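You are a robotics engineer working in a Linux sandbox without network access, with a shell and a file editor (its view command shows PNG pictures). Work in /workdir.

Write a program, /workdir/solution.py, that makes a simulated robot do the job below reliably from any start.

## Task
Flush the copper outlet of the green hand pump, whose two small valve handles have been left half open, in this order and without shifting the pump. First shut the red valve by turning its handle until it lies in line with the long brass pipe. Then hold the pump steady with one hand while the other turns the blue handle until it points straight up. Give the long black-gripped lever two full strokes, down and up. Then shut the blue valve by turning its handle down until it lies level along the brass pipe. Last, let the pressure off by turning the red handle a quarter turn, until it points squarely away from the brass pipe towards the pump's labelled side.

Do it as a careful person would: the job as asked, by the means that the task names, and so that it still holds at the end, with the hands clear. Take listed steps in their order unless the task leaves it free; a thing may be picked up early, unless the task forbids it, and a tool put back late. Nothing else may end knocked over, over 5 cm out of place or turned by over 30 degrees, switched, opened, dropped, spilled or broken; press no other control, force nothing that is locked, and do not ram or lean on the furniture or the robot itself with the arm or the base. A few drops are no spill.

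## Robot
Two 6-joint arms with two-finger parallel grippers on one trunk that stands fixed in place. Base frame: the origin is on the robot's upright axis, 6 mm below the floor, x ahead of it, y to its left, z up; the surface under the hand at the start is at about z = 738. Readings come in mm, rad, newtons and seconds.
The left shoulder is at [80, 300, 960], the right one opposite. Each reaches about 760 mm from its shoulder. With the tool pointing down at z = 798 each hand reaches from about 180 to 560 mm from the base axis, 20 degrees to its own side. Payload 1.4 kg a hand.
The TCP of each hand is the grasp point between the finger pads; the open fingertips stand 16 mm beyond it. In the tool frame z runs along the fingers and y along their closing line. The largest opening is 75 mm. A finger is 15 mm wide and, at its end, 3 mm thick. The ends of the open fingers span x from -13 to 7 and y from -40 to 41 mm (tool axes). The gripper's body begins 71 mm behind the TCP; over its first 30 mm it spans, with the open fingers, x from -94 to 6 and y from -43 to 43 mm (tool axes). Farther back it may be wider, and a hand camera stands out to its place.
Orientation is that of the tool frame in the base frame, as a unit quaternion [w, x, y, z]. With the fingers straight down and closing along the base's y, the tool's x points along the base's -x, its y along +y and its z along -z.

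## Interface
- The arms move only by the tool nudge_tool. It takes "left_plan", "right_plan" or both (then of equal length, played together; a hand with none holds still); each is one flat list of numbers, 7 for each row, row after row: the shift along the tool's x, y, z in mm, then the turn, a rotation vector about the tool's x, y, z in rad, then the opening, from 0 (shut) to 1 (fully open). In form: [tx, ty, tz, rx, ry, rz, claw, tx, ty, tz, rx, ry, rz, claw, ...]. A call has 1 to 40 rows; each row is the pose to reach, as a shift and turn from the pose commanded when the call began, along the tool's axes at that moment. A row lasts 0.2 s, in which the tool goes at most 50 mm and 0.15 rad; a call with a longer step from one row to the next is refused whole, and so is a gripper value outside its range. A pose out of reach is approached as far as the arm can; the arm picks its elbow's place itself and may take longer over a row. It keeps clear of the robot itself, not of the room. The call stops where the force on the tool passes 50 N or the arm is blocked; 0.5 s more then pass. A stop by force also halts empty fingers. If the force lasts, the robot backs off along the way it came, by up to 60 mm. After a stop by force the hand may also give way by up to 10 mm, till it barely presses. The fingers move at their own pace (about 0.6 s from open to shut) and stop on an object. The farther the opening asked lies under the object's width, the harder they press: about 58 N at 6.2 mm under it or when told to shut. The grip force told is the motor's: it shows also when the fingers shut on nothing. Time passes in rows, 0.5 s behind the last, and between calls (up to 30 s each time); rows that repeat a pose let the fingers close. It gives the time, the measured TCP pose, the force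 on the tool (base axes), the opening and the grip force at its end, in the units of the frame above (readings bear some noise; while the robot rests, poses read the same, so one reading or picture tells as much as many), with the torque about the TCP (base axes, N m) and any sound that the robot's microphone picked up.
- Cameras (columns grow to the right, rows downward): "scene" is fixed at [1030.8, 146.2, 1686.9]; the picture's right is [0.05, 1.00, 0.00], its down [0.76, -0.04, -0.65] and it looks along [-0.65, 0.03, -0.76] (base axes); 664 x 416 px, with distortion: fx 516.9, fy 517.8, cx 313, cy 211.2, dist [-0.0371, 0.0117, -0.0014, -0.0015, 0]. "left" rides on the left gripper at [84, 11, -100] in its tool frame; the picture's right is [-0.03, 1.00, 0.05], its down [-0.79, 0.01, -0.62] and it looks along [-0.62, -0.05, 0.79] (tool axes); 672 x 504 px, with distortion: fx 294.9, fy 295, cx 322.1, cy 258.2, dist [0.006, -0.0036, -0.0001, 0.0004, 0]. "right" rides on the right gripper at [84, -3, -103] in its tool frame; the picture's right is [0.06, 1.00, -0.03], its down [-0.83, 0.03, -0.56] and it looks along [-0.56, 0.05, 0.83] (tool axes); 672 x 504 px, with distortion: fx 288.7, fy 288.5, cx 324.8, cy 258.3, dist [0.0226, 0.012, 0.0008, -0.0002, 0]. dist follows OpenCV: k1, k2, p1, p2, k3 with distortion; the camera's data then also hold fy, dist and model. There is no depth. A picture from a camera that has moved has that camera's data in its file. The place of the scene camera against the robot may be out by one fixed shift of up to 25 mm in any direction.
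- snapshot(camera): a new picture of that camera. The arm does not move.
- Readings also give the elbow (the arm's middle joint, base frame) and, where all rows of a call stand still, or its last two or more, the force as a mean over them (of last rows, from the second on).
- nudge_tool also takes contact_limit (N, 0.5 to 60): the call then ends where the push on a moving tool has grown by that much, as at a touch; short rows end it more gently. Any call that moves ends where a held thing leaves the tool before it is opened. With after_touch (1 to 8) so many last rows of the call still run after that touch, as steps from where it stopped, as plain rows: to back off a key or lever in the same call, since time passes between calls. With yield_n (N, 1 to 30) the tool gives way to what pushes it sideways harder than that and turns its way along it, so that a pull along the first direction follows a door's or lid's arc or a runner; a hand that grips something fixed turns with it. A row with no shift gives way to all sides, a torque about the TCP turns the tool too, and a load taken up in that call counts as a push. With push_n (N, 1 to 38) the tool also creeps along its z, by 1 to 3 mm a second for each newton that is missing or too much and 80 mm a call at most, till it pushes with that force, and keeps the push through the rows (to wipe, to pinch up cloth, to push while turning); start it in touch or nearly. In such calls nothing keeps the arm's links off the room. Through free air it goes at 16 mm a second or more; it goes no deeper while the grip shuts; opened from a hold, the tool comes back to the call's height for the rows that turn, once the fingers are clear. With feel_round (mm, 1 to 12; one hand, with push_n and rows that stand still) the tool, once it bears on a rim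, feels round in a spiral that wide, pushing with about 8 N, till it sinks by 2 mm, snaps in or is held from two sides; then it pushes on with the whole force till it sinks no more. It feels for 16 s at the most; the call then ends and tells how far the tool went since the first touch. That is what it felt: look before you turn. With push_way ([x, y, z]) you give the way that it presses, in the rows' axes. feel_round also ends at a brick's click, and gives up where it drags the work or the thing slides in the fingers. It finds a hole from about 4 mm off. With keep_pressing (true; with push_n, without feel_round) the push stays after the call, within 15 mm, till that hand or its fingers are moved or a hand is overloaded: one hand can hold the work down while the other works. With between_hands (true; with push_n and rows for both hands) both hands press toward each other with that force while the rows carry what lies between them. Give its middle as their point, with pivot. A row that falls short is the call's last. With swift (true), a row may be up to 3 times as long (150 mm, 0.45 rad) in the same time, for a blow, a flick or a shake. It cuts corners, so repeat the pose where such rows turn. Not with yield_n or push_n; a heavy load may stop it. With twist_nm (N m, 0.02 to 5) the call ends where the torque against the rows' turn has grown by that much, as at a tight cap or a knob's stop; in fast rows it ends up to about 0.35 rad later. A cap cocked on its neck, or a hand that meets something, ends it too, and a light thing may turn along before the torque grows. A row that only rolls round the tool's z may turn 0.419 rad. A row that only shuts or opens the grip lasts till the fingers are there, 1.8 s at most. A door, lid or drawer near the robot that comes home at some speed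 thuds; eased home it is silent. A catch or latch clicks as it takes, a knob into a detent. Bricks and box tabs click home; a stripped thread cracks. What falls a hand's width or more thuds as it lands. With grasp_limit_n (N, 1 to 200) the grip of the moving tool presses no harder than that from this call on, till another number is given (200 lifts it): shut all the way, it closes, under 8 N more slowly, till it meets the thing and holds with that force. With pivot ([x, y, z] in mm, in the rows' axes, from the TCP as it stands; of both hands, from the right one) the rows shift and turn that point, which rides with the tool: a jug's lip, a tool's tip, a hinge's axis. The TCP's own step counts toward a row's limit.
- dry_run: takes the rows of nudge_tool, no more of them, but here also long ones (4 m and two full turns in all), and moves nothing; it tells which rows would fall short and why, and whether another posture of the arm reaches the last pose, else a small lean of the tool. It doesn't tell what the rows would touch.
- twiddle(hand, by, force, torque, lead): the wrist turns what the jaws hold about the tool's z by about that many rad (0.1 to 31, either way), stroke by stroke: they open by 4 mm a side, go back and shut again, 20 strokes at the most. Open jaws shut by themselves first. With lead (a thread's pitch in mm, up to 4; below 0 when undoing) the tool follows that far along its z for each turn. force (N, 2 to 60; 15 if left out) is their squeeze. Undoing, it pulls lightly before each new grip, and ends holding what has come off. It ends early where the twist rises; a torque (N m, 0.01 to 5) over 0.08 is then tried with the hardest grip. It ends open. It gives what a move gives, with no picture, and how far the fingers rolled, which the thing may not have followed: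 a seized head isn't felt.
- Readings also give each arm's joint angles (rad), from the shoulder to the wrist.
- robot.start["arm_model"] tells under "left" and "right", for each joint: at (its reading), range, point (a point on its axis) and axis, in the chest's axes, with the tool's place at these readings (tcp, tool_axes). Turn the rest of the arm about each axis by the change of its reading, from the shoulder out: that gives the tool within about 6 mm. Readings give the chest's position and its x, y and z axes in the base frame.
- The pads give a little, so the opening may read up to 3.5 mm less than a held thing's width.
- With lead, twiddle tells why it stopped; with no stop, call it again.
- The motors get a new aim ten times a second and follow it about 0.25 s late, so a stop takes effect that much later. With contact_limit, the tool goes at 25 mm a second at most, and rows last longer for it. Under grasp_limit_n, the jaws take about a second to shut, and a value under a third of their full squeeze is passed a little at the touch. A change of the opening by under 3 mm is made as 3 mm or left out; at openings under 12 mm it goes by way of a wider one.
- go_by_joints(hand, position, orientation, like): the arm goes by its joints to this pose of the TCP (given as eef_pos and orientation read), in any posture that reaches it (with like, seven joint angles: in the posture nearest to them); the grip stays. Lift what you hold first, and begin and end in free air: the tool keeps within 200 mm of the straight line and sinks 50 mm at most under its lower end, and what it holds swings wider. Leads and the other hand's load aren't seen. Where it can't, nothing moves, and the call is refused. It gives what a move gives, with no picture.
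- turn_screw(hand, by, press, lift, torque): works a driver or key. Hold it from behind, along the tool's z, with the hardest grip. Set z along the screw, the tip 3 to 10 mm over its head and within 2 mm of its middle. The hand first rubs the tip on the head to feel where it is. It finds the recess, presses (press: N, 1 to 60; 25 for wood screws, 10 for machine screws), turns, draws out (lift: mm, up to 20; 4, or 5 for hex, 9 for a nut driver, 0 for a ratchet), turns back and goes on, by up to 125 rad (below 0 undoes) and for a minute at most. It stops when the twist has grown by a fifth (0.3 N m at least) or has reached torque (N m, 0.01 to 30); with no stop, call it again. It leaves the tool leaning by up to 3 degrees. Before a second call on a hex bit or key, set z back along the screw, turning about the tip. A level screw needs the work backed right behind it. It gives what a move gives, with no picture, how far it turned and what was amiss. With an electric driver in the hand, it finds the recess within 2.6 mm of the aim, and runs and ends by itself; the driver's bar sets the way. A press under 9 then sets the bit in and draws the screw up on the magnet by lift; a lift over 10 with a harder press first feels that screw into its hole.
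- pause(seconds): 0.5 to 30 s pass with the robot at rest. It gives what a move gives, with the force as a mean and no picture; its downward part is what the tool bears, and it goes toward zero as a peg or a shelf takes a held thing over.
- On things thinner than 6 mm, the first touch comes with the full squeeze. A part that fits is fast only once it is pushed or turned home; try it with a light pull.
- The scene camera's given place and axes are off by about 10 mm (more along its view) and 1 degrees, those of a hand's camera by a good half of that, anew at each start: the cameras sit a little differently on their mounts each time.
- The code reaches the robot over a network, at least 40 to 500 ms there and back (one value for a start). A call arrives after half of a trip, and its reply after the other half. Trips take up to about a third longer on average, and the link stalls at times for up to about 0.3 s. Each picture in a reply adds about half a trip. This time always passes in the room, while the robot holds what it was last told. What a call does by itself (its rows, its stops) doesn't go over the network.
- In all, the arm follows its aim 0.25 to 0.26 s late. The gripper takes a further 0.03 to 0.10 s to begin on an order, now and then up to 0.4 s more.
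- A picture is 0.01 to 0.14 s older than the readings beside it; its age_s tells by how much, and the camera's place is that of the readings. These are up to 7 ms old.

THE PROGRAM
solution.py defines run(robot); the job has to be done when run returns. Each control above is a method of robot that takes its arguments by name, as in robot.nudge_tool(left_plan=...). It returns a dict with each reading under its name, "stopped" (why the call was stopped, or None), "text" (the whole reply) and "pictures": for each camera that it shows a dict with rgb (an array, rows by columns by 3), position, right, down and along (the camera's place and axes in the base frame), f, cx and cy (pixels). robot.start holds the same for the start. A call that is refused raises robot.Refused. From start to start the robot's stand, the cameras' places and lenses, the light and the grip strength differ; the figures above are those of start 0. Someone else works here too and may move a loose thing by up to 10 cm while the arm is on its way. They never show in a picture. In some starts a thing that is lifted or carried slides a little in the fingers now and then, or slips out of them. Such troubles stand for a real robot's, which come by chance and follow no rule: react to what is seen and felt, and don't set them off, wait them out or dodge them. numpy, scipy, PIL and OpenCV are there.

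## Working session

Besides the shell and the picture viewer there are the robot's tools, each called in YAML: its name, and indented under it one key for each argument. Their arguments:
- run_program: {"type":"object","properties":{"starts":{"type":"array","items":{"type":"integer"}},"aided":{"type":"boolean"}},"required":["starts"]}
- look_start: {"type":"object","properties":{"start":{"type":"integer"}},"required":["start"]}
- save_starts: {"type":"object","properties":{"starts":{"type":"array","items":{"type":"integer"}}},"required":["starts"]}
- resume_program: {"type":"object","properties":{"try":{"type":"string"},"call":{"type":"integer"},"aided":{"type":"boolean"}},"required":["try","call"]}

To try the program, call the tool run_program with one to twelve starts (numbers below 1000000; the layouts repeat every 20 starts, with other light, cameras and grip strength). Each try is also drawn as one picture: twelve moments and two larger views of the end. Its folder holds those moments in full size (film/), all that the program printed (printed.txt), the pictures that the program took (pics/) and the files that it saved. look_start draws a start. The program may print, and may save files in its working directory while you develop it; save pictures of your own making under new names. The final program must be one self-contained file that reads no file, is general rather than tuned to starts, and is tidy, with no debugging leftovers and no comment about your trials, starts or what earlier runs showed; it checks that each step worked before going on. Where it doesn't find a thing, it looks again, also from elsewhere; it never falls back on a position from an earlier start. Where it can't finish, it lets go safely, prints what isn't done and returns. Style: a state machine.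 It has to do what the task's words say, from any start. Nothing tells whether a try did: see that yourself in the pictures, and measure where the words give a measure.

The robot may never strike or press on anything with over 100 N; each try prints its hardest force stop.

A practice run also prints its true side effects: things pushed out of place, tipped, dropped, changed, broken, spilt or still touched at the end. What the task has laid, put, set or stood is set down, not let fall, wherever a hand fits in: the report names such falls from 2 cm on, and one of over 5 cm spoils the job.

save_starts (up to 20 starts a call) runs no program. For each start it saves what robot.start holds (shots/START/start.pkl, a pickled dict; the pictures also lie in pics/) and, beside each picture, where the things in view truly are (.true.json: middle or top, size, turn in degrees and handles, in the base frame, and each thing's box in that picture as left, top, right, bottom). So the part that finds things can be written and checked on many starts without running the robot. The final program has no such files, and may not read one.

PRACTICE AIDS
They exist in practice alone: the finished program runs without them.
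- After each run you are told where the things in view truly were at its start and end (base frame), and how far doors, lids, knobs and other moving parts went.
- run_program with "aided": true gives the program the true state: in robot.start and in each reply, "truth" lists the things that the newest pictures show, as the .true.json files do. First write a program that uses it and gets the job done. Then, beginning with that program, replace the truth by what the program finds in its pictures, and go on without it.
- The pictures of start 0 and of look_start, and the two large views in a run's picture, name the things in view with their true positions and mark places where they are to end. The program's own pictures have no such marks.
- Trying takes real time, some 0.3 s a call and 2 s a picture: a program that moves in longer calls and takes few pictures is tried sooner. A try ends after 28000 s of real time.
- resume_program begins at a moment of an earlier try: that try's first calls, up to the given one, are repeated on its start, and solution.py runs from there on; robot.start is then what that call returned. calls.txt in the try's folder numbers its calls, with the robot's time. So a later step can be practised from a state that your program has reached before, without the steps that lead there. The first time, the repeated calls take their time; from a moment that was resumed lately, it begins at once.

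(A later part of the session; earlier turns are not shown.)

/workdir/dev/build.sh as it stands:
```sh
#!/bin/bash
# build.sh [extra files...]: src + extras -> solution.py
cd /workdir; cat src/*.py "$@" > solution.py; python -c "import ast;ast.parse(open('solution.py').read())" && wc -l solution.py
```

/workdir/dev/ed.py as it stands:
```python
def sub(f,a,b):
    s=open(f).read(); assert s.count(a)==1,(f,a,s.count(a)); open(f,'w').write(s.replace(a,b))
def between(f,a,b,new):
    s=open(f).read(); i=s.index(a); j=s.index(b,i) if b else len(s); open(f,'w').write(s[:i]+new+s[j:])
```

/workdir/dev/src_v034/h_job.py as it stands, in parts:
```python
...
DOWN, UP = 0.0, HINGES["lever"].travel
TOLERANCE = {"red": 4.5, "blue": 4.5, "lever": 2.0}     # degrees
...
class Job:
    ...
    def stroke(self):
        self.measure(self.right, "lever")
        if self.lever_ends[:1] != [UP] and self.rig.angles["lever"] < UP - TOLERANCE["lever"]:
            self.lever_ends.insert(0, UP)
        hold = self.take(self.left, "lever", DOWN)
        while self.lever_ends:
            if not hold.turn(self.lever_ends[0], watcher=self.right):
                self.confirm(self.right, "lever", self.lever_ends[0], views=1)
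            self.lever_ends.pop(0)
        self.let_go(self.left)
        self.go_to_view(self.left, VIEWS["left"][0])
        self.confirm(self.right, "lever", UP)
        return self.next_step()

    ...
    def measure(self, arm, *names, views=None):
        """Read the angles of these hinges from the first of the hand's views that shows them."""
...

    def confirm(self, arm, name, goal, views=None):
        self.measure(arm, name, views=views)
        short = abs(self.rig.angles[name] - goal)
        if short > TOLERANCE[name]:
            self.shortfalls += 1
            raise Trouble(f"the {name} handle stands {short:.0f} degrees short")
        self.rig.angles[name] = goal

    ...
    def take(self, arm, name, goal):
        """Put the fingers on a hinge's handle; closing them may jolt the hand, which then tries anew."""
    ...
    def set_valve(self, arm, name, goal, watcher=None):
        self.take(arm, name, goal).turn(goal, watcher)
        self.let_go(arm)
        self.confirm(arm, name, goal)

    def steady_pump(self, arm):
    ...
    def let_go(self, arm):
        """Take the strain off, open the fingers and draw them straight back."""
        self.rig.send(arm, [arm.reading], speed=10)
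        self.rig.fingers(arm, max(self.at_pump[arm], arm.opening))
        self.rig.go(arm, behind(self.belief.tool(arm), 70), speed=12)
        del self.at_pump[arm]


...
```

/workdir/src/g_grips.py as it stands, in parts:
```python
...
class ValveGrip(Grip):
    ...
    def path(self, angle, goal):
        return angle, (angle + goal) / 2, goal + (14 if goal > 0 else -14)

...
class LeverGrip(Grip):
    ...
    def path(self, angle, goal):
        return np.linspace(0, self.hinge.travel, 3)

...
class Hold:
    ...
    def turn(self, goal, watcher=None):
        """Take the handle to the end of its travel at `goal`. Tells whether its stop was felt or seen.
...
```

run_program:
  starts: [41650,42671,43692,44713,45734,46755,47776,48797,49818,50839]

```text
start 41650: the program ran to its end; ended at 395 s after 268 calls; force stops 0; side effects: none; picture: runs/038_start41650/film.png
truly, at the start (base frame, mm): red release valve middle [513.0, 100.0, 1009.0], turned to 45.0 degrees (shut 0.0, open 90.0); green test pump middle [586.0, 83.0, 961.0], turned -85.0 degrees; blue stub valve middle [523.0, -67.0, 1038.0], turned to 45.0 degrees (shut 0.0, open 90.0); pump lever middle [629.0, 82.0, 1175.0], turned to -0.0 degrees (shut 0.0, open 36.0); narrow waste elbow middle [398.0, -338.0, 849.0], turned 21.0 degrees; thick bleach bottle middle [382.0, 402.0, 968.0], turned -165.0 degrees; furniture polish can middle [510.0, -278.0, 931.0], turned -110.0 degrees; wide waste elbow middle [506.0, -401.0, 852.0], turned -54.0 degrees; lid middle [510.0, -278.0, 1030.0], turned -110.0 degrees; lid middle [382.0, 402.0, 1098.0], turned -165.0 degrees; waste pipe adaptor middle [535.0, -518.0, 851.0], turned -85.0 degrees; swept waste tee middle [580.0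, -459.0, 852.0], turned -50.0 degrees; brass blanking cap middle [537.0, 46.0, 1014.0], turned -85.0 degrees; small double pipe clip middle [648.0, -403.0, 834.0], turned -61.0 degrees; pump piston middle [619.0, 199.0, 1042.0], slid to 0.0 (shut 0.0, open 44.0); small loose clip left lid middle [652.0, -377.0, 834.0], turned to -0.0 degrees (shut 0.0, open 150.0)
truly, at the end (base frame, mm): red release valve middle [504.0, 118.0, 1009.0], turned to 88.2 degrees (shut 0.0, open 90.0); green test pump middle [586.0, 83.0, 961.0], turned -85.0 degrees; blue stub valve middle [524.0, -77.0, 1012.0], turned to -0.0 degrees (shut 0.0, open 90.0); pump lever middle [629.0, 82.0, 1175.0], turned to -0.0 degrees (shut 0.0, open 36.0); lid middle [382.0, 402.0, 1098.0], turned -165.0 degrees; pump gauge needle middle [511.0, 215.0, 1047.0], turned to 0.0 degrees (shut 0.0, open 270.0); lid middle [510.0, -278.0, 1030.0], turned -110.0 degrees; thick bleach bottle middle [382.0, 402.0, 968.0], turned -165.0 degrees; furniture polish can middle [510.0, -278.0, 931.0], turned -110.0 degrees; brass blanking cap middle [537.0, 46.0, 1014.0], turned -85.0 degrees; narrow waste elbow middle [398.0, -338.0, 849.0], turned 21.0 degrees; pump piston middle [619.0, 199.0, 1042.0], slid to 0.0 (shut 0.0, open 44.0); wide waste elbow middle [506.0, -401.0, 852.0], turned -54.0 degrees; small clip jaw middle [575.0, 352.0, 867.0], turned to -5.0 degrees (shut -5.0, open 20.0); front right small clip lid middle [585.0, 353.0, 874.0], turned to -0.0 degrees (shut 0.0, open 150.0); back right small clip lid middle [626.0, 356.0, 874.0], turned to -0.0 degrees (shut 0.0, open 150.0)
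truly, parts that move: red release valve turns from 0 (shut) to 90 (open) degrees: 45 at the start, -0 to 88.2 on the way, 88.2 at the end; blue stub valve turns from 0 (shut) to 90 (open) degrees: 45 at the start, -0 to 90 on the way, -0 at the end; pump lever turns from 0 (shut) to 36 (open) degrees: -0 at the start, -0 to 36 on the way, -0 at the end; pump piston slides from 0 (shut) to 44 (open) mm: 0 at the start, 0 to 43 on the way, 0 at the end; small loose clip left lid turns from 0 (shut) to 150 (open) degrees: -0 at the start, -0 to -0 on the way, -0 at the end; pump gauge needle turns from 0 (shut) to 270 (open) degrees: 0 at the start, 0 to 0 on the way, 0 at the end; small clip jaw turns from -5 (shut) to 20 (open) degrees: -5 at the start, -5 to -5 on the way, -5 at the end; front right small clip lid turns from 0 (shut) to 150 (open) degrees: -0 at the start, -0 to -0 on the way, -0 at the end
Done: the outlet is flushed, the blue valve is shut and the red valve is open.

start 42671: the program ran to its end; ended at 388 s after 290 calls; force stops 0; side effects: none; picture: runs/038_start42671/film.png
truly, at the start (base frame, mm): red release valve middle [566.0, 63.0, 996.0], turned to 45.0 degrees (shut 0.0, open 90.0); green test pump middle [636.0, 35.0, 948.0], turned -93.0 degrees; blue stub valve middle [552.0, -104.0, 1025.0], turned to 45.0 degrees (shut 0.0, open 90.0); pump lever middle [678.0, 28.0, 1163.0], turned to -0.0 degrees (shut 0.0, open 36.0); narrow waste elbow middle [374.0, -385.0, 836.0], turned -83.0 degrees; wide waste elbow middle [487.0, -433.0, 839.0], turned -62.0 degrees; swept waste tee middle [552.0, -501.0, 838.0], turned -58.0 degrees; waste pipe adaptor middle [499.0, -553.0, 838.0], turned -93.0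 degrees; small double pipe clip middle [627.0, -456.0, 821.0], turned -69.0 degrees; clear pipe clip bag middle [728.0, -300.0, 847.0], turned -93.0 degrees; pump piston middle [685.0, 146.0, 1029.0], slid to 0.0 (shut 0.0, open 44.0); large double pipe clip middle [607.0, -584.0, 821.0], turned -66.0 degrees; pipe clip board middle [746.0, 375.0, 837.0], turned -93.0 degrees; brass blanking cap middle [582.0, 6.0, 1001.0], turned -93.0 degrees; valve cap middle [549.0, -636.0, 855.0], turned -93.0 degrees; air admittance valve middle [549.0, -636.0, 833.0], turned -93.0 degrees
truly, at the end (base frame, mm): red release valve middle [558.0, 82.0, 996.0], turned to 86.8 degrees (shut 0.0, open 90.0); green test pump middle [635.0, 36.0, 948.0], turned -94.0 degrees; blue stub valve middle [549.0, -114.0, 999.0], turned to -0.0 degrees (shut 0.0, open 90.0); pump lever middle [678.0, 28.0, 1163.0], turned to -0.0 degrees (shut 0.0, open 36.0); pump gauge needle middle [580.0, 177.0, 1034.0], turned to 0.0 degrees (shut 0.0, open 270.0); narrow waste elbow middle [374.0, -385.0, 836.0], turned -83.0 degrees; brass blanking cap middle [581.0, 7.0, 1001.0], turned -94.0 degrees; pump piston middle [685.0, 146.0, 1029.0], slid to 0.0 (shut 0.0, open 44.0); wide waste elbow middle [487.0, -433.0, 839.0], turned -62.0 degrees
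truly, parts that move: red release valve turns from 0 (shut) to 90 (open) degrees: 45 at the start, -0 to 86.8 on the way, 86.8 at the end; blue stub valve turns from 0 (shut) to 90 (open) degrees: 45 at the start, -0 to 90 on the way, -0 at the end; pump lever turns from 0 (shut) to 36 (open) degrees: -0 at the start, -0 to 36 on the way, -0 at the end; pump piston slides from 0 (shut) to 44 (open) mm: 0 at the start, 0 to 43.1 on the way, 0 at the end; large loose clip right lid turns from 0 (shut) to 150 (open) degrees: 70 at the start, 70 to 70 on the way, 70 at the end; small clip jaw turns from -5 (shut) to 20 (open) degrees: -5 at the start, -5 to -5 on the way, -5 at the end; front right small clip lid turns from 0 (shut) to 150 (open) degrees: -0 at the start, -0 to -0 on the way, -0 at the end; back right small clip lid turns from 0 (shut) to 150 (open) degrees: -0 at the start, -0 to -0 on the way, -0 at the end
Done: the outlet is flushed, the blue valve is shut and the red valve is open.

start 43692: the program ran to its end; ended at 385 s after 273 calls; force stops 0; side effects: none; picture: runs/038_start43692/film.png
truly, at the start (base frame, mm): red release valve middle [567.0, 47.0, 975.0], turned to 45.0 degrees (shut 0.0, open 90.0); green test pump middle [634.0, 20.0, 928.0], turned -93.0 degrees; blue stub valve middle [552.0, -114.0, 1003.0], turned to 45.0 degrees (shut 0.0, open 90.0); pump lever middle [675.0, 13.0, 1136.0], turned to -0.0 degrees (shut 0.0, open 36.0); narrow waste elbow middle [350.0, -401.0, 820.0], turned -29.0 degrees; wide waste elbow middle [488.0, -432.0, 823.0], turned -63.0 degrees; thick bleach bottle middle [576.0, 412.0, 935.0], turned 24.0 degrees; swept waste tee middle [550.0, -498.0, 823.0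], turned -59.0 degrees; small clip jaw middle [662.0, 280.0, 837.0], turned to -5.0 degrees (shut -5.0, open 20.0); waste pipe adaptor middle [499.0, -548.0, 822.0], turned -94.0 degrees; small loose clip left lid middle [631.0, -430.0, 806.0], turned to -0.0 degrees (shut 0.0, open 150.0); small double pipe clip middle [623.0, -455.0, 806.0], turned -70.0 degrees; small loose clip right lid middle [645.0, -468.0, 806.0], turned to -0.0 degrees (shut 0.0, open 150.0); wide waste pipe middle [502.0, 603.0, 820.0], turned -93.0 degrees; swept waste bend middle [397.0, -612.0, 823.0], turned -129.0 degrees; long plastic pipe middle [716.0, 349.0, 835.0], turned -93.0 degrees
truly, at the end (base frame, mm): red release valve middle [560.0, 67.0, 975.0], turned to 90.0 degrees (shut 0.0, open 90.0); green test pump middle [634.0, 20.0, 928.0], turned -93.0 degrees; blue stub valve middle [552.0, -124.0, 978.0], turned to -0.0 degrees (shut 0.0, open 90.0); pump lever middle [675.0, 13.0, 1136.0], turned to -0.0 degrees (shut 0.0, open 36.0); pump gauge needle middle [581.0, 157.0, 1012.0], turned to 0.0 degrees (shut 0.0, open 270.0); lid middle [576.0, 412.0, 1061.0], turned 24.0 degrees; narrow waste elbow middle [350.0, -401.0, 820.0], turned -29.0 degrees; brass blanking cap middle [582.0, -8.0, 980.0], turned -93.0 degrees; thick bleach bottle middle [576.0, 412.0, 935.0], turned 24.0 degrees; pump piston middle [682.0, 127.0, 1007.0], slid to 0.0 (shut 0.0, open 43.0); wide waste elbow middle [488.0, -432.0, 823.0], turned -63.0 degrees
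truly, parts that move: red release valve turns from 0 (shut) to 90 (open) degrees: 45 at the start, -0 to 90 on the way, 90 at the end; blue stub valve turns from 0 (shut) to 90 (open) degrees: 45 at the start, -0 to 90 on the way, -0 at the end; pump lever turns from 0 (shut) to 36 (open) degrees: -0 at the start, -0 to 36 on the way, -0 at the end; small clip jaw turns from -5 (shut) to 20 (open) degrees: -5 at the start, -5 to -5 on the way, -5 at the end; small loose clip left lid turns from 0 (shut) to 150 (open) degrees: -0 at the start, -0 to -0 on the way, -0 at the end; small loose clip right lid turns from 0 (shut) to 150 (open) degrees: -0 at the start, -0 to -0 on the way, -0 at the end; pump piston slides from 0 (shut) to 43 (open) mm: 0 at the start, 0 to 41.7 on the way, 0 at the end; pump gauge needle turns from 0 (shut) to 270 (open) degrees: 0 at the start, 0 to 0 on the way, 0 at the end
Done: the outlet is flushed, the blue valve is shut and the red valve is open.

start 44713: the program ran to its end; ended at 472 s after 251 calls; force stops 0; side effects: none; picture: runs/038_start44713/film.png
truly, at the start (base frame, mm): red release valve middle [609.0, 77.0, 880.0], turned to 45.0 degrees (shut 0.0, open 90.0); green test pump middle [669.0, 50.0, 837.0], turned -96.0 degrees; blue stub valve middle [590.0, -70.0, 905.0], turned to 45.0 degrees (shut 0.0, open 90.0); pump lever middle [707.0, 41.0, 1027.0], turned to -0.0 degrees (shut 0.0, open 36.0); narrow waste elbow middle [422.0, -309.0, 739.0], turned -84.0 degrees; wide waste elbow middle [519.0, -356.0, 741.0], turned -65.0 degrees; washing-up liquid middle [488.0, 342.0, 826.0], turned 49.0 degrees; waste pipe adaptor middle [524.0, -462.0, 741.0], turned -96.0 degrees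; swept waste tee middle [573.0, -419.0, 741.0], turned -61.0 degrees; swept waste bend middle [436.0, -526.0, 742.0], turned 173.0 degrees; small clip jaw middle [641.0, -354.0, 726.0], turned to -5.0 degrees (shut -5.0, open 20.0); small double pipe clip middle [641.0, -382.0, 726.0], turned -72.0 degrees; small loose clip left lid middle [649.0, -360.0, 726.0], turned to -0.0 degrees (shut 0.0, open 150.0); valve cap middle [564.0, -538.0, 756.0], turned -96.0 degrees; small loose clip right lid middle [660.0, -395.0, 726.0], turned to -0.0 degrees (shut 0.0, open 150.0); air admittance valve middle [564.0, -538.0, 736.0], turned -96.0 degrees
truly, at the end (base frame, mm): red release valve middle [604.0, 95.0, 880.0], turned to 90.0 degrees (shut 0.0, open 90.0); green test pump middle [669.0, 50.0, 837.0], turned -96.0 degrees; blue stub valve middle [589.0, -79.0, 883.0], turned to -0.0 degrees (shut 0.0, open 90.0); pump lever middle [707.0, 41.0, 1027.0], turned to -0.0 degrees (shut 0.0, open 36.0); pump gauge needle middle [626.0, 176.0, 913.0], turned to 0.0 degrees (shut 0.0, open 270.0); washing-up liquid middle [488.0, 342.0, 826.0], turned 49.0 degrees; lid middle [627.0, 381.0, 959.0], turned 176.0 degrees; brass blanking cap middle [621.0, 26.0, 885.0], turned -96.0 degrees
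truly, parts that move: red release valve turns from 0 (shut) to 90 (open) degrees: 45 at the start, -0 to 90 on the way, 90 at the end; blue stub valve turns from 0 (shut) to 90 (open) degrees: 45 at the start, -0 to 90 on the way, -0 at the end; pump lever turns from 0 (shut) to 36 (open) degrees: -0 at the start, -0 to 36 on the way, -0 at the end; small clip jaw turns from -5 (shut) to 20 (open) degrees: -5 at the start, -5 to -5 on the way, -5 at the end; small loose clip left lid turns from 0 (shut) to 150 (open) degrees: -0 at the start, -0 to -0 on the way, -0 at the end; small loose clip right lid turns from 0 (shut) to 150 (open) degrees: -0 at the start, -0 to -0 on the way, -0 at the end; pump gauge needle turns from 0 (shut) to 270 (open) degrees: 0 at the start, 0 to 0 on the way, 0 at the end; pump piston slides from 0 (shut) to 39 (open) mm: 0 at the start, 0 to 38 on the way, 0 at the end
Done: the outlet is flushed, the blue valve is shut and the red valve is open.

start 45734: the program ran to its end; ended at 344 s after 267 calls; force stops 0; side effects: none; picture: runs/038_start45734/film.png
truly, at the start (base frame, mm): red release valve middle [584.0, 183.0, 982.0], turned to 45.0 degrees (shut 0.0, open 90.0); green test pump middle [654.0, 163.0, 935.0], turned -87.0 degrees; blue stub valve middle [588.0, 19.0, 1010.0], turned to 45.0 degrees (shut 0.0, open 90.0); pump lever middle [697.0, 161.0, 1145.0], turned to -0.0 degrees (shut 0.0, open 36.0); narrow waste elbow middle [439.0, -330.0, 826.0], turned -54.0 degrees; wide waste elbow middle [560.0, -306.0, 829.0], turned -56.0 degrees; cleaner bottle middle [493.0, 475.0, 934.0], turned 47.0 degrees; waste pipe adaptor middle [584.0, -422.0, 828.0], turned -87.0 degrees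; swept waste tee middle [630.0, -366.0, 828.0], turned -52.0 degrees; lid middle [493.0, 475.0, 1055.0], turned 47.0 degrees; swept waste bend middle [518.0, -542.0, 829.0], turned -137.0 degrees; brass blanking cap middle [606.0, 129.0, 987.0], turned -87.0 degrees; front right small clip lid middle [662.0, 427.0, 850.0], turned to -0.0 degrees (shut 0.0, open 150.0); small clip jaw middle [693.0, -283.0, 811.0], turned to -5.0 degrees (shut -5.0, open 20.0); small double pipe clip middle [698.0, -314.0, 811.0], turned -63.0 degrees; small loose clip left lid middle [703.0, -288.0, 811.0], turned to -0.0 degrees (shut 0.0, open 150.0)
truly, at the end (base frame, mm): red release valve middle [575.0, 201.0, 982.0], turned to 90.0 degrees (shut 0.0, open 90.0); green test pump middle [654.0, 163.0, 935.0], turned -87.0 degrees; blue stub valve middle [589.0, 9.0, 985.0], turned to -0.0 degrees (shut 0.0, open 90.0); pump lever middle [697.0, 161.0, 1145.0], turned to -0.0 degrees (shut 0.0, open 36.0); pump gauge needle middle [585.0, 294.0, 1019.0], turned to 0.0 degrees (shut 0.0, open 270.0); lid middle [493.0, 475.0, 1055.0], turned 47.0 degrees; brass blanking cap middle [606.0, 129.0, 987.0], turned -87.0 degrees; narrow waste elbow middle [439.0, -330.0, 826.0], turned -54.0 degrees; cleaner bottle middle [493.0, 475.0, 934.0], turned 47.0 degrees; wide waste elbow middle [560.0, -306.0, 829.0], turned -56.0 degrees; pump piston middle [691.0, 276.0, 1014.0], slid to 0.0 (shut 0.0, open 43.0); waste pipe adaptor middle [584.0, -422.0, 828.0], turned -87.0 degrees
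truly, parts that move: red release valve turns from 0 (shut) to 90 (open) degrees: 45 at the start, -0 to 90 on the way, 90 at the end; blue stub valve turns from 0 (shut) to 90 (open) degrees: 45 at the start, -0 to 90 on the way, -0 at the end; pump lever turns from 0 (shut) to 36 (open) degrees: -0 at the start, -0 to 36 on the way, -0 at the end; front right small clip lid turns from 0 (shut) to 150 (open) degrees: -0 at the start, -0 to -0 on the way, -0 at the end; small clip jaw turns from -5 (shut) to 20 (open) degrees: -5 at the start, -5 to -5 on the way, -5 at the end; small loose clip left lid turns from 0 (shut) to 150 (open) degrees: -0 at the start, -0 to -0 on the way, -0 at the end; pump piston slides from 0 (shut) to 43 (open) mm: 0 at the start, 0 to 42 on the way, 0 at the end; pump gauge needle turns from 0 (shut) to 270 (open) degrees: 0 at the start, 0 to 0 on the way, 0 at the end
Done: the outlet is flushed, the blue valve is shut and the red valve is open.

start 46755: the program ran to its end; ended at 406 s after 252 calls; force stops 0; side effects: none; picture: runs/038_start46755/film.png
truly, at the start (base frame, mm): red release valve middle [549.0, 198.0, 865.0], turned to 45.0 degrees (shut 0.0, open 90.0); green test pump middle [611.0, 183.0, 823.0], turned -85.0 degrees; blue stub valve middle [558.0, 54.0, 890.0], turned to 45.0 degrees (shut 0.0, open 90.0); pump lever middle [649.0, 182.0, 1008.0], turned to -0.0 degrees (shut 0.0, open 36.0); lid middle [443.0, 421.0, 941.0], turned -51.0 degrees; thick bleach bottle middle [443.0, 421.0, 829.0], turned -51.0 degrees; narrow waste elbow middle [463.0, -196.0, 727.0], turned -30.0 degrees; swept waste bend middle [486.0, -406.0, 730.0], turned -170.0 degrees; wide waste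 elbow middle [544.0, -234.0, 730.0], turned -54.0 degrees; brass blanking cap middle [570.0, 151.0, 869.0], turned -85.0 degrees; waste pipe adaptor middle [570.0, -334.0, 729.0], turned -85.0 degrees; pump piston middle [639.0, 283.0, 893.0], slid to 0.0 (shut 0.0, open 38.0); swept waste tee middle [608.0, -283.0, 730.0], turned -50.0 degrees; large push-fit coupler collar middle [472.0, -514.0, 725.0], turned to -0.0 degrees (shut 0.0, open 90.0); large push-fit coupler collet middle [457.0, -518.0, 725.0], slid to -0.0 (shut 0.0, open 1.0); large push-fit coupler middle [489.0, -508.0, 725.0], turned 18.0 degrees
truly, at the end (base frame, mm): red release valve middle [540.0, 214.0, 865.0], turned to 90.0 degrees (shut 0.0, open 90.0); green test pump middle [611.0, 183.0, 823.0], turned -85.0 degrees; blue stub valve middle [559.0, 45.0, 868.0], turned to -0.0 degrees (shut 0.0, open 90.0); pump lever middle [649.0, 182.0, 1008.0], turned to -0.0 degrees (shut 0.0, open 36.0); lid middle [443.0, 421.0, 941.0], turned -51.0 degrees; pump gauge needle middle [546.0, 296.0, 897.0], turned to 0.0 degrees (shut 0.0, open 270.0); brass blanking cap middle [570.0, 151.0, 869.0], turned -85.0 degrees; thick bleach bottle middle [443.0, 421.0, 829.0], turned -51.0 degrees; pump piston middle [639.0, 283.0, 893.0], slid to 0.0 (shut 0.0, open 38.0); narrow waste elbow middle [463.0, -196.0, 727.0], turned -30.0 degrees
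truly, parts that move: red release valve turns from 0 (shut) to 90 (open) degrees: 45 at the start, -0 to 90 on the way, 90 at the end; blue stub valve turns from 0 (shut) to 90 (open) degrees: 45 at the start, -0 to 90 on the way, -0 at the end; pump lever turns from 0 (shut) to 36 (open) degrees: -0 at the start, -0 to 36 on the way, -0 at the end; pump piston slides from 0 (shut) to 38 (open) mm: 0 at the start, 0 to 37 on the way, 0 at the end; large push-fit coupler collar turns from 0 (shut) to 90 (open) degrees: -0 at the start, -0 to -0 on the way, -0 at the end; large push-fit coupler collet slides from 0 (shut) to 1 (open) mm: -0 at the start, -0 to -0 on the way, -0 at the end; large push-fit coupler collar turns from 0 (shut) to 90 (open) degrees: -0 at the start, -0 to -0 on the way, -0 at the end; large push-fit coupler collar turns from 0 (shut) to 90 (open) degrees: -0 at the start, -0 to -0 on the way, -0 at the end
Done: the outlet is flushed, the blue valve is shut and the red valve is open.

start 47776: the program ran to its end; ended at 343 s after 266 calls; force stops 0; side effects: none; picture: runs/038_start47776/film.png
truly, at the start (base frame, mm): red release valve middle [543.0, 87.0, 992.0], turned to 45.0 degrees (shut 0.0, open 90.0); green test pump middle [613.0, 60.0, 944.0], turned -93.0 degrees; blue stub valve middle [531.0, -79.0, 1021.0], turned to 45.0 degrees (shut 0.0, open 90.0); pump lever middle [655.0, 54.0, 1157.0], turned to -0.0 degrees (shut 0.0, open 36.0); narrow waste elbow middle [396.0, -326.0, 833.0], turned -29.0 degrees; wide waste elbow middle [470.0, -406.0, 836.0], turned -62.0 degrees; washing-up liquid middle [487.0, 383.0, 931.0], turned 48.0 degrees; swept waste tee middle [536.0, -473.0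, 836.0], turned -58.0 degrees; waste pipe adaptor middle [484.0, -526.0, 835.0], turned -93.0 degrees; small loose clip left lid middle [617.0, -402.0, 818.0], turned to -0.0 degrees (shut 0.0, open 150.0); small double pipe clip middle [610.0, -427.0, 818.0], turned -69.0 degrees; clear pipe clip bag middle [708.0, -271.0, 844.0], turned -93.0 degrees; large double pipe clip middle [592.0, -555.0, 819.0], turned -66.0 degrees; large clip jaw middle [604.0, -557.0, 819.0], turned to -5.0 degrees (shut -5.0, open 20.0); valve cap middle [534.0, -608.0, 852.0], turned -93.0 degrees; air admittance valve middle [534.0, -608.0, 830.0], turned -93.0 degrees
truly, at the end (base frame, mm): red release valve middle [536.0, 105.0, 992.0], turned to 86.6 degrees (shut 0.0, open 90.0); green test pump middle [613.0, 60.0, 944.0], turned -93.0 degrees; blue stub valve middle [531.0, -90.0, 995.0], turned to -0.0 degrees (shut 0.0, open 90.0); pump lever middle [655.0, 54.0, 1157.0], turned to -0.0 degrees (shut 0.0, open 36.0); pump gauge needle middle [555.0, 200.0, 1030.0], turned to 0.0 degrees (shut 0.0, open 270.0); narrow waste elbow middle [396.0, -326.0, 833.0], turned -29.0 degrees; brass blanking cap middle [560.0, 30.0, 997.0], turned -93.0 degrees; washing-up liquid middle [487.0, 383.0, 931.0], turned 48.0 degrees; pump piston middle [660.0, 171.0, 1025.0], slid to 0.0 (shut 0.0, open 44.0); wide waste elbow middle [470.0, -406.0, 836.0], turned -62.0 degrees
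truly, parts that move: red release valve turns from 0 (shut) to 90 (open) degrees: 45 at the start, 0 to 86.6 on the way, 86.6 at the end; blue stub valve turns from 0 (shut) to 90 (open) degrees: 45 at the start, -0 to 90 on the way, -0 at the end; pump lever turns from 0 (shut) to 36 (open) degrees: -0 at the start, -0 to 36 on the way, -0 at the end; small loose clip left lid turns from 0 (shut) to 150 (open) degrees: -0 at the start, -0 to -0 on the way, -0 at the end; large clip jaw turns from -5 (shut) to 20 (open) degrees: -5 at the start, -5 to -5 on the way, -5 at the end; pump piston slides from 0 (shut) to 44 (open) mm: 0 at the start, 0 to 42.8 on the way, 0 at the end; pump gauge needle turns from 0 (shut) to 270 (open) degrees: 0 at the start, 0 to 0 on the way, 0 at the end; small clip jaw turns from -5 (shut) to 20 (open) degrees: -5 at the start, -5 to -5 on the way, -5 at the end
Done: the outlet is flushed, the blue valve is shut and the red valve is open.

start 48797: the program ran to its end; ended at 387 s after 268 calls; force stops 0; side effects: none; picture: runs/038_start48797/film.png
truly, at the start (base frame, mm): red release valve middle [570.0, 63.0, 983.0], turned to 45.0 degrees (shut 0.0, open 90.0); green test pump middle [639.0, 36.0, 935.0], turned -93.0 degrees; blue stub valve middle [558.0, -102.0, 1011.0], turned to 45.0 degrees (shut 0.0, open 90.0); pump lever middle [681.0, 29.0, 1146.0], turned to -0.0 degrees (shut 0.0, open 36.0); narrow waste elbow middle [373.0, -403.0, 825.0], turned -40.0 degrees; wide waste elbow middle [497.0, -425.0, 828.0], turned -62.0 degrees; swept waste tee middle [562.0, -492.0, 828.0], turned -58.0 degrees; waste pipe adaptor middle [510.0, -543.0, 827.0], turned -93.0 degrees; small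 double pipe clip middle [635.0, -446.0, 811.0], turned -69.0 degrees; clear pipe clip bag middle [733.0, -292.0, 836.0], turned -93.0 degrees; wide waste pipe middle [496.0, 626.0, 825.0], turned -93.0 degrees; pump piston middle [686.0, 145.0, 1015.0], slid to 0.0 (shut 0.0, open 43.0); large double pipe clip middle [617.0, -572.0, 811.0], turned -66.0 degrees; swept waste bend middle [393.0, -643.0, 829.0], turned -154.0 degrees; pipe clip board middle [744.0, 370.0, 827.0], turned -93.0 degrees; brass blanking cap middle [587.0, 7.0, 988.0], turned -93.0 degrees
truly, at the end (base frame, mm): red release valve middle [563.0, 82.0, 983.0], turned to 90.0 degrees (shut 0.0, open 90.0); green test pump middle [639.0, 36.0, 935.0], turned -93.0 degrees; blue stub valve middle [558.0, -112.0, 986.0], turned to -0.0 degrees (shut 0.0, open 90.0); pump lever middle [681.0, 29.0, 1146.0], turned to -0.0 degrees (shut 0.0, open 36.0); pump gauge needle middle [583.0, 174.0, 1020.0], turned to 0.0 degrees (shut 0.0, open 270.0); narrow waste elbow middle [373.0, -403.0, 825.0], turned -40.0 degrees; brass blanking cap middle [587.0, 7.0, 988.0], turned -93.0 degrees; pump piston middle [686.0, 145.0, 1015.0], slid to 0.0 (shut 0.0, open 43.0); wide waste elbow middle [497.0, -425.0, 828.0], turned -62.0 degrees
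truly, parts that move: red release valve turns from 0 (shut) to 90 (open) degrees: 45 at the start, -0 to 90 on the way, 90 at the end; blue stub valve turns from 0 (shut) to 90 (open) degrees: 45 at the start, -0 to 90 on the way, -0 at the end; pump lever turns from 0 (shut) to 36 (open) degrees: -0 at the start, -0 to 36 on the way, -0 at the end; pump piston slides from 0 (shut) to 43 (open) mm: 0 at the start, 0 to 42.3 on the way, 0 at the end; large clip jaw turns from -5 (shut) to 20 (open) degrees: -5 at the start, -5 to -5 on the way, -5 at the end; large loose clip right lid turns from 0 (shut) to 150 (open) degrees: 70 at the start, 70 to 70 on the way, 70 at the end; pump gauge needle turns from 0 (shut) to 270 (open) degrees: 0 at the start, 0 to 0 on the way, 0 at the end; small clip jaw turns from -5 (shut) to 20 (open) degrees: -5 at the start, -5 to -5 on the way, -5 at the end
Done: the outlet is flushed, the blue valve is shut and the red valve is open.

start 49818: the program ran to its end; ended at 356 s after 257 calls; force stops 0; side effects: none; picture: runs/038_start49818/film.png
truly, at the start (base frame, mm): red release valve middle [613.0, 73.0, 893.0], turned to 45.0 degrees (shut 0.0, open 90.0); green test pump middle [673.0, 45.0, 850.0], turned -96.0 degrees; blue stub valve middle [593.0, -74.0, 918.0], turned to 45.0 degrees (shut 0.0, open 90.0); pump lever middle [710.0, 37.0, 1040.0], turned to -0.0 degrees (shut 0.0, open 36.0); narrow waste elbow middle [471.0, -303.0, 751.0], turned -86.0 degrees; wide waste elbow middle [521.0, -361.0, 753.0], turned -65.0 degrees; waste pipe adaptor middle [526.0, -468.0, 753.0], turned -96.0 degrees; swept waste tee middle [575.0, -424.0, 753.0], turned -61.0 degrees; swept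 waste bend middle [395.0, -544.0, 754.0], turned -116.0 degrees; small clip jaw middle [643.0, -359.0, 738.0], turned to -5.0 degrees (shut -5.0, open 20.0); small double pipe clip middle [643.0, -388.0, 738.0], turned -72.0 degrees; small loose clip left lid middle [651.0, -366.0, 738.0], turned to -0.0 degrees (shut 0.0, open 150.0); valve cap middle [566.0, -544.0, 768.0], turned -96.0 degrees; air admittance valve middle [566.0, -544.0, 748.0], turned -96.0 degrees; large double pipe clip middle [620.0, -500.0, 738.0], turned -69.0 degrees; small clip jaw middle [710.0, 281.0, 767.0], turned to -5.0 degrees (shut -5.0, open 20.0)
truly, at the end (base frame, mm): red release valve middle [607.0, 91.0, 893.0], turned to 90.0 degrees (shut 0.0, open 90.0); green test pump middle [673.0, 46.0, 850.0], turned -96.0 degrees; blue stub valve middle [591.0, -83.0, 895.0], turned to -0.0 degrees (shut 0.0, open 90.0); pump lever middle [710.0, 37.0, 1040.0], turned to -0.0 degrees (shut 0.0, open 36.0); pump gauge needle middle [630.0, 173.0, 926.0], turned to 0.0 degrees (shut 0.0, open 270.0); narrow waste elbow middle [471.0, -303.0, 751.0], turned -86.0 degrees; brass blanking cap middle [624.0, 22.0, 897.0], turned -96.0 degrees
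truly, parts that move: red release valve turns from 0 (shut) to 90 (open) degrees: 45 at the start, -0 to 90 on the way, 90 at the end; blue stub valve turns from 0 (shut) to 90 (open) degrees: 45 at the start, -0 to 90 on the way, -0 at the end; pump lever turns from 0 (shut) to 36 (open) degrees: -0 at the start, -0 to 36 on the way, -0 at the end; small clip jaw turns from -5 (shut) to 20 (open) degrees: -5 at the start, -5 to -5 on the way, -5 at the end; small loose clip left lid turns from 0 (shut) to 150 (open) degrees: -0 at the start, -0 to -0 on the way, -0 at the end; small clip jaw turns from -5 (shut) to 20 (open) degrees: -5 at the start, -5 to -5 on the way, -5 at the end; small clip jaw turns from -5 (shut) to 20 (open) degrees: -5 at the start, -5 to -5 on the way, -5 at the end; large clip jaw turns from -5 (shut) to 20 (open) degrees: -5 at the start, -5 to -5 on the way, -5 at the end
Done: the outlet is flushed, the blue valve is shut and the red valve is open.

start 50839: the program ran to its end; ended at 333 s after 248 calls; force stops 0; side effects: none; picture: runs/038_start50839/film.png
truly, at the start (base frame, mm): red release valve middle [621.0, 220.0, 872.0], turned to 45.0 degrees (shut 0.0, open 90.0); green test pump middle [684.0, 203.0, 830.0], turned -87.0 degrees; blue stub valve middle [624.0, 76.0, 897.0], turned to 45.0 degrees (shut 0.0, open 90.0); pump lever middle [721.0, 200.0, 1015.0], turned to -0.0 degrees (shut 0.0, open 36.0); narrow waste elbow middle [520.0, -236.0, 734.0], turned -56.0 degrees; swept waste bend middle [547.0, -406.0, 737.0], turned -166.0 degrees; measuring jug middle [507.0, 517.0, 781.0], turned 18.0 degrees; large push-fit coupler collet middle [497.0, -493.0, 732.0], slid to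 -0.0 (shut 0.0, open 1.0); waste pipe adaptor middle [618.0, -313.0, 735.0], turned -87.0 degrees; wide waste elbow middle [597.0, -212.0, 736.0], turned -57.0 degrees; large push-fit coupler collar middle [512.0, -489.0, 732.0], turned to -0.0 degrees (shut 0.0, open 90.0); brass blanking cap middle [640.0, 173.0, 876.0], turned -87.0 degrees; large push-fit coupler middle [530.0, -484.0, 732.0], turned 16.0 degrees; large push-fit coupler collar middle [548.0, -479.0, 732.0], turned to -0.0 degrees (shut 0.0, open 90.0); small push-fit elbow collar middle [585.0, -467.0, 728.0], turned to -0.0 degrees (shut 0.0, open 90.0); small push-fit elbow middle [580.0, -488.0, 728.0], turned 168.0 degrees
truly, at the end (base frame, mm): red release valve middle [614.0, 237.0, 872.0], turned to 90.0 degrees (shut 0.0, open 90.0); green test pump middle [684.0, 204.0, 830.0], turned -87.0 degrees; blue stub valve middle [625.0, 68.0, 875.0], turned to -0.0 degrees (shut 0.0, open 90.0); pump lever middle [721.0, 201.0, 1015.0], turned to -0.0 degrees (shut 0.0, open 36.0); pump gauge needle middle [623.0, 320.0, 904.0], turned to 0.0 degrees (shut 0.0, open 270.0); brass blanking cap middle [641.0, 174.0, 876.0], turned -87.0 degrees; narrow waste elbow middle [520.0, -236.0, 734.0], turned -56.0 degrees
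truly, parts that move: red release valve turns from 0 (shut) to 90 (open) degrees: 45 at the start, -0 to 90 on the way, 90 at the end; blue stub valve turns from 0 (shut) to 90 (open) degrees: 45 at the start, -0 to 90 on the way, -0 at the end; pump lever turns from 0 (shut) to 36 (open) degrees: -0 at the start, -0 to 36 on the way, -0 at the end; large push-fit coupler collet slides from 0 (shut) to 1 (open) mm: -0 at the start, -0 to -0 on the way, -0 at the end; large push-fit coupler collar turns from 0 (shut) to 90 (open) degrees: -0 at the start, -0 to -0 on the way, -0 at the end; large push-fit coupler collar turns from 0 (shut) to 90 (open) degrees: -0 at the start, -0 to -0 on the way, -0 at the end; small push-fit elbow collar turns from 0 (shut) to 90 (open) degrees: -0 at the start, -0 to -0 on the way, 0 at the end; pump gauge needle turns from 0 (shut) to 270 (open) degrees: 0 at the start, 0 to 0 on the way, 0 at the end
Done: the outlet is flushed, the blue valve is shut and the red valve is open.
```

```bash
cd /workdir; cp -r src dev/src_v038; python - <<'EOF'
import sys; sys.path.insert(0,'dev')
from ed import *
f='src/h_job.py'
sub(f,'''                self.confirm(self.right, "lever", self.lever_ends[0], views=1)
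''','''                self.measure(self.right, "lever", views=1)
                self.confirm("lever", self.lever_ends[0])
''')
sub(f,'''        self.confirm(self.right, "lever", UP)
''','''        self.measure(self.right, "lever")
        self.confirm("lever", UP)
''')
sub(f,'''    def confirm(self, arm, name, goal, views=None):
        self.measure(arm, name, views=views)
''','''    def confirm(self, name, goal):
        """Check that a hinge that has just been measured stands at `goal`."""
''')
sub(f,'''        self.take(arm, name, goal).turn(goal, watcher)
        self.let_go(arm)
        self.confirm(arm, name, goal)
''','''        """A stiff handle may work askew between the fingers; a fresh grip then turns it the rest."""
        for _ in range(2):
            self.take(arm, name, goal).turn(goal, watcher)
            self.let_go(arm)
            self.measure(arm, name)
            if abs(self.rig.angles[name] - goal) < TOLERANCE[name] / 2:
                break
        self.confirm(name, goal)
''')
EOF
dev/build.sh dev/harness.py
```

```text
1263 solution.py
```

View /workdir/runs/038_start41650/film.png

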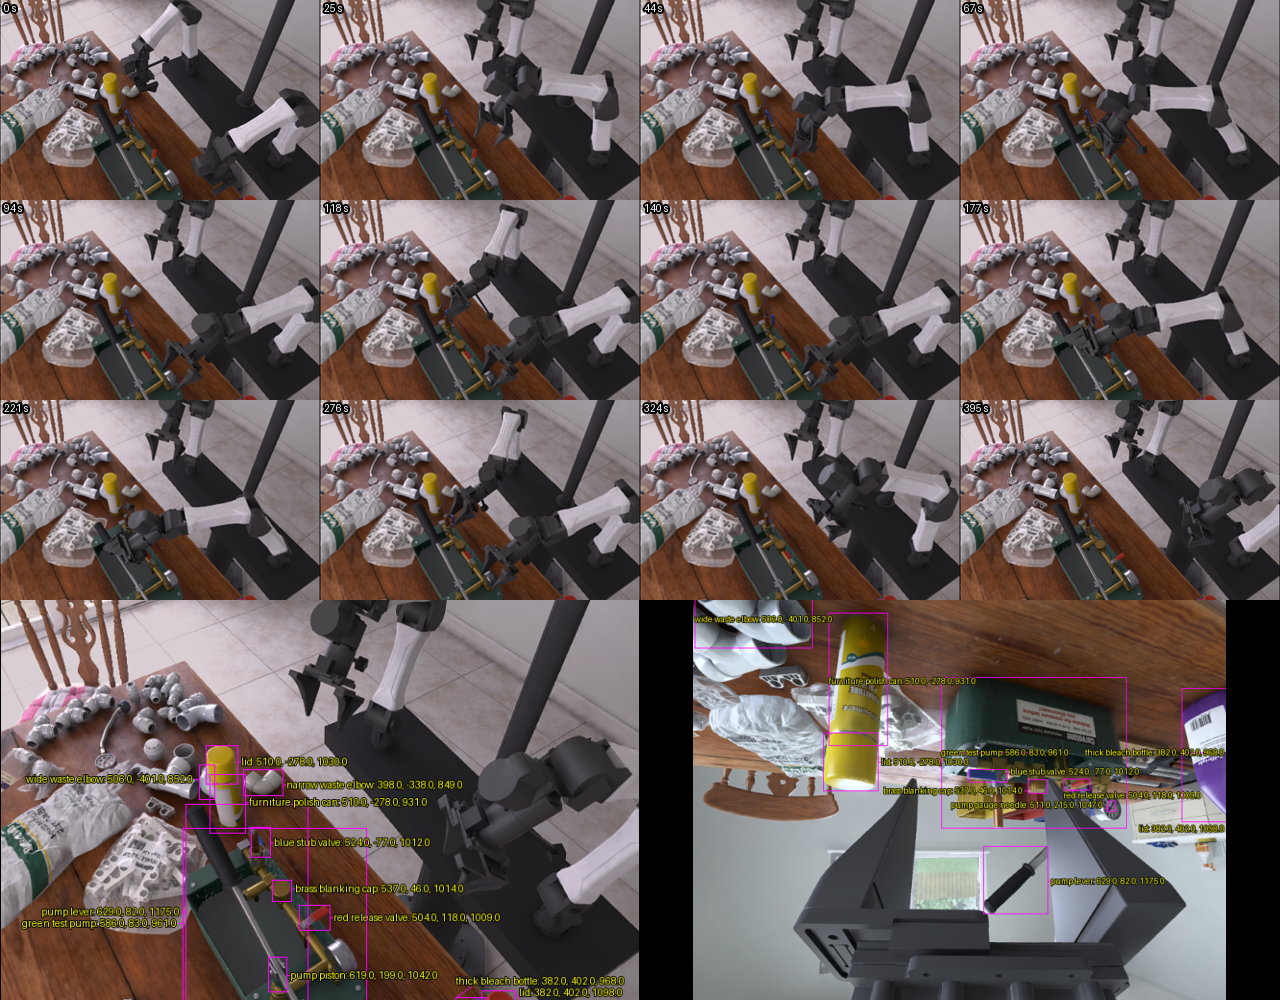

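run_program:
  starts: [42671,47776,11]
  aided: true

```text
start 42671: the program ran to its end; ended at 457 s after 338 calls; force stops 0; side effects: none; picture: runs/039_start42671/film.png
truly, at the start (base frame, mm): red release valve middle [566.0, 63.0, 996.0], turned to 45.0 degrees (shut 0.0, open 90.0); green test pump middle [636.0, 35.0, 948.0], turned -93.0 degrees; blue stub valve middle [552.0, -104.0, 1025.0], turned to 45.0 degrees (shut 0.0, open 90.0); pump lever middle [678.0, 28.0, 1163.0], turned to -0.0 degrees (shut 0.0, open 36.0); narrow waste elbow middle [374.0, -385.0, 836.0], turned -83.0 degrees; wide waste elbow middle [487.0, -433.0, 839.0], turned -62.0 degrees; swept waste tee middle [552.0, -501.0, 838.0], turned -58.0 degrees; waste pipe adaptor middle [499.0, -553.0, 838.0], turned -93.0 degrees; small double pipe clip middle [627.0, -456.0, 821.0], turned -69.0 degrees; clear pipe clip bag middle [728.0, -300.0, 847.0], turned -93.0 degrees; pump piston middle [685.0, 146.0, 1029.0], slid to 0.0 (shut 0.0, open 44.0); large double pipe clip middle [607.0, -584.0, 821.0], turned -66.0 degrees; pipe clip board middle [746.0, 375.0, 837.0], turned -93.0 degrees; brass blanking cap middle [582.0, 6.0, 1001.0], turned -93.0 degrees; valve cap middle [549.0, -636.0, 855.0], turned -93.0 degrees; air admittance valve middle [549.0, -636.0, 833.0], turned -93.0 degrees
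truly, at the end (base frame, mm): red release valve middle [558.0, 83.0, 996.0], turned to 88.6 degrees (shut 0.0, open 90.0); green test pump middle [635.0, 36.0, 948.0], turned -94.0 degrees; blue stub valve middle [549.0, -113.0, 999.0], turned to -0.0 degrees (shut 0.0, open 90.0); pump lever middle [677.0, 28.0, 1163.0], turned to -0.0 degrees (shut 0.0, open 36.0); pump gauge needle middle [580.0, 178.0, 1034.0], turned to 0.0 degrees (shut 0.0, open 270.0); narrow waste elbow middle [374.0, -385.0, 836.0], turned -83.0 degrees; brass blanking cap middle [581.0, 7.0, 1001.0], turned -94.0 degrees; pump piston middle [685.0, 146.0, 1029.0], slid to 0.0 (shut 0.0, open 44.0); wide waste elbow middle [487.0, -433.0, 839.0], turned -62.0 degrees
truly, parts that move: red release valve turns from 0 (shut) to 90 (open) degrees: 45 at the start, -0 to 88.6 on the way, 88.6 at the end; blue stub valve turns from 0 (shut) to 90 (open) degrees: 45 at the start, -0 to 90 on the way, -0 at the end; pump lever turns from 0 (shut) to 36 (open) degrees: -0 at the start, -0 to 36 on the way, -0 at the end; pump piston slides from 0 (shut) to 44 (open) mm: 0 at the start, 0 to 43.1 on the way, 0 at the end; large loose clip right lid turns from 0 (shut) to 150 (open) degrees: 70 at the start, 70 to 70 on the way, 70 at the end; pump gauge needle turns from 0 (shut) to 270 (open) degrees: 0 at the start, 0 to 0 on the way, 0 at the end; small clip jaw turns from -5 (shut) to 20 (open) degrees: -5 at the start, -5 to -5 on the way, -5 at the end; front right small clip lid turns from 0 (shut) to 150 (open) degrees: -0 at the start, -0 to -0 on the way, -0 at the end

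start 47776: the program ran to its end; ended at 386 s after 308 calls; force stops 0; side effects: none; picture: runs/039_start47776/film.png
truly, at the start (base frame, mm): red release valve middle [543.0, 87.0, 992.0], turned to 45.0 degrees (shut 0.0, open 90.0); green test pump middle [613.0, 60.0, 944.0], turned -93.0 degrees; blue stub valve middle [531.0, -79.0, 1021.0], turned to 45.0 degrees (shut 0.0, open 90.0); pump lever middle [655.0, 54.0, 1157.0], turned to -0.0 degrees (shut 0.0, open 36.0); narrow waste elbow middle [396.0, -326.0, 833.0], turned -29.0 degrees; wide waste elbow middle [470.0, -406.0, 836.0], turned -62.0 degrees; washing-up liquid middle [487.0, 383.0, 931.0], turned 48.0 degrees; swept waste tee middle [536.0, -473.0, 836.0], turned -58.0 degrees; waste pipe adaptor middle [484.0, -526.0, 835.0], turned -93.0 degrees; small loose clip left lid middle [617.0, -402.0, 818.0], turned to -0.0 degrees (shut 0.0, open 150.0); small double pipe clip middle [610.0, -427.0, 818.0], turned -69.0 degrees; clear pipe clip bag middle [708.0, -271.0, 844.0], turned -93.0 degrees; large double pipe clip middle [592.0, -555.0, 819.0], turned -66.0 degrees; large clip jaw middle [604.0, -557.0, 819.0], turned to -5.0 degrees (shut -5.0, open 20.0); valve cap middle [534.0, -608.0, 852.0], turned -93.0 degrees; air admittance valve middle [534.0, -608.0, 830.0], turned -93.0 degrees
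truly, at the end (base frame, mm): red release valve middle [536.0, 106.0, 992.0], turned to 88.0 degrees (shut 0.0, open 90.0); green test pump middle [613.0, 60.0, 944.0], turned -93.0 degrees; blue stub valve middle [531.0, -90.0, 995.0], turned to -0.0 degrees (shut 0.0, open 90.0); pump lever middle [655.0, 54.0, 1157.0], turned to -0.0 degrees (shut 0.0, open 36.0); pump gauge needle middle [555.0, 200.0, 1030.0], turned to 0.0 degrees (shut 0.0, open 270.0); narrow waste elbow middle [396.0, -326.0, 833.0], turned -29.0 degrees; brass blanking cap middle [560.0, 30.0, 997.0], turned -93.0 degrees; washing-up liquid middle [487.0, 383.0, 931.0], turned 48.0 degrees; pump piston middle [660.0, 171.0, 1025.0], slid to 0.0 (shut 0.0, open 44.0); wide waste elbow middle [470.0, -406.0, 836.0], turned -62.0 degrees
truly, parts that move: red release valve turns from 0 (shut) to 90 (open) degrees: 45 at the start, -0 to 88 on the way, 88 at the end; blue stub valve turns from 0 (shut) to 90 (open) degrees: 45 at the start, -0 to 90 on the way, -0 at the end; pump lever turns from 0 (shut) to 36 (open) degrees: -0 at the start, -0 to 36 on the way, -0 at the end; small loose clip left lid turns from 0 (shut) to 150 (open) degrees: -0 at the start, -0 to -0 on the way, -0 at the end; large clip jaw turns from -5 (shut) to 20 (open) degrees: -5 at the start, -5 to -5 on the way, -5 at the end; pump piston slides from 0 (shut) to 44 (open) mm: 0 at the start, 0 to 42.8 on the way, 0 at the end; pump gauge needle turns from 0 (shut) to 270 (open) degrees: 0 at the start, 0 to 0 on the way, 0 at the end; small clip jaw turns from -5 (shut) to 20 (open) degrees: -5 at the start, -5 to -5 on the way, -5 at the end

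start 11: the program ran to its end; ended at 429 s after 316 calls; force stops 0; side effects: none; picture: runs/039_start11/film.png
truly, at the start (base frame, mm): red release valve middle [566.0, 63.0, 996.0], turned to 45.0 degrees (shut 0.0, open 90.0); green test pump middle [636.0, 35.0, 948.0], turned -93.0 degrees; blue stub valve middle [552.0, -104.0, 1025.0], turned to 45.0 degrees (shut 0.0, open 90.0); pump lever middle [678.0, 28.0, 1163.0], turned to -0.0 degrees (shut 0.0, open 36.0); narrow waste elbow middle [374.0, -385.0, 836.0], turned -83.0 degrees; wide waste elbow middle [487.0, -433.0, 839.0], turned -62.0 degrees; swept waste tee middle [552.0, -501.0, 838.0], turned -58.0 degrees; waste pipe adaptor middle [499.0, -553.0, 838.0], turned -93.0 degrees; small loose clip left lid middle [635.0, -430.0, 821.0], turned to -0.0 degrees (shut 0.0, open 150.0); small double pipe clip middle [627.0, -456.0, 821.0], turned -69.0 degrees; small loose clip right lid middle [650.0, -469.0, 821.0], turned to -0.0 degrees (shut 0.0, open 150.0); large loose clip left lid middle [615.0, -538.0, 821.0], turned to 97.0 degrees (shut 0.0, open 150.0); long plastic pipe middle [718.0, 376.0, 851.0], turned -93.0 degrees; swept waste bend middle [441.0, -625.0, 839.0], turned -172.0 degrees; clear pipe clip bag middle [728.0, -300.0, 847.0], turned -93.0 degrees; pump piston middle [685.0, 146.0, 1029.0], slid to 0.0 (shut 0.0, open 44.0)
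truly, at the end (base frame, mm): red release valve middle [558.0, 83.0, 996.0], turned to 88.7 degrees (shut 0.0, open 90.0); green test pump middle [635.0, 35.0, 948.0], turned -94.0 degrees; blue stub valve middle [549.0, -114.0, 999.0], turned to -0.0 degrees (shut 0.0, open 90.0); pump lever middle [677.0, 28.0, 1163.0], turned to -0.0 degrees (shut 0.0, open 36.0); pump gauge needle middle [580.0, 177.0, 1034.0], turned to 0.0 degrees (shut 0.0, open 270.0); narrow waste elbow middle [374.0, -385.0, 836.0], turned -83.0 degrees; brass blanking cap middle [581.0, 7.0, 1001.0], turned -94.0 degrees; pump piston middle [685.0, 145.0, 1029.0], slid to 0.0 (shut 0.0, open 44.0); wide waste elbow middle [487.0, -433.0, 839.0], turned -62.0 degrees
truly, parts that move: red release valve turns from 0 (shut) to 90 (open) degrees: 45 at the start, -0 to 88.7 on the way, 88.7 at the end; blue stub valve turns from 0 (shut) to 90 (open) degrees: 45 at the start, -0 to 90 on the way, -0 at the end; pump lever turns from 0 (shut) to 36 (open) degrees: -0 at the start, -0 to 36 on the way, -0 at the end; small loose clip left lid turns from 0 (shut) to 150 (open) degrees: -0 at the start, -0 to -0 on the way, -0 at the end; small loose clip right lid turns from 0 (shut) to 150 (open) degrees: -0 at the start, -0 to -0 on the way, -0 at the end; large loose clip left lid turns from 0 (shut) to 150 (open) degrees: 97 at the start, 97 to 97 on the way, 97 at the end; pump piston slides from 0 (shut) to 44 (open) mm: 0 at the start, 0 to 43.1 on the way, 0 at the end; pump gauge needle turns from 0 (shut) to 270 (open) degrees: 0 at the start, 0 to 0 on the way, 0 at the end
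```

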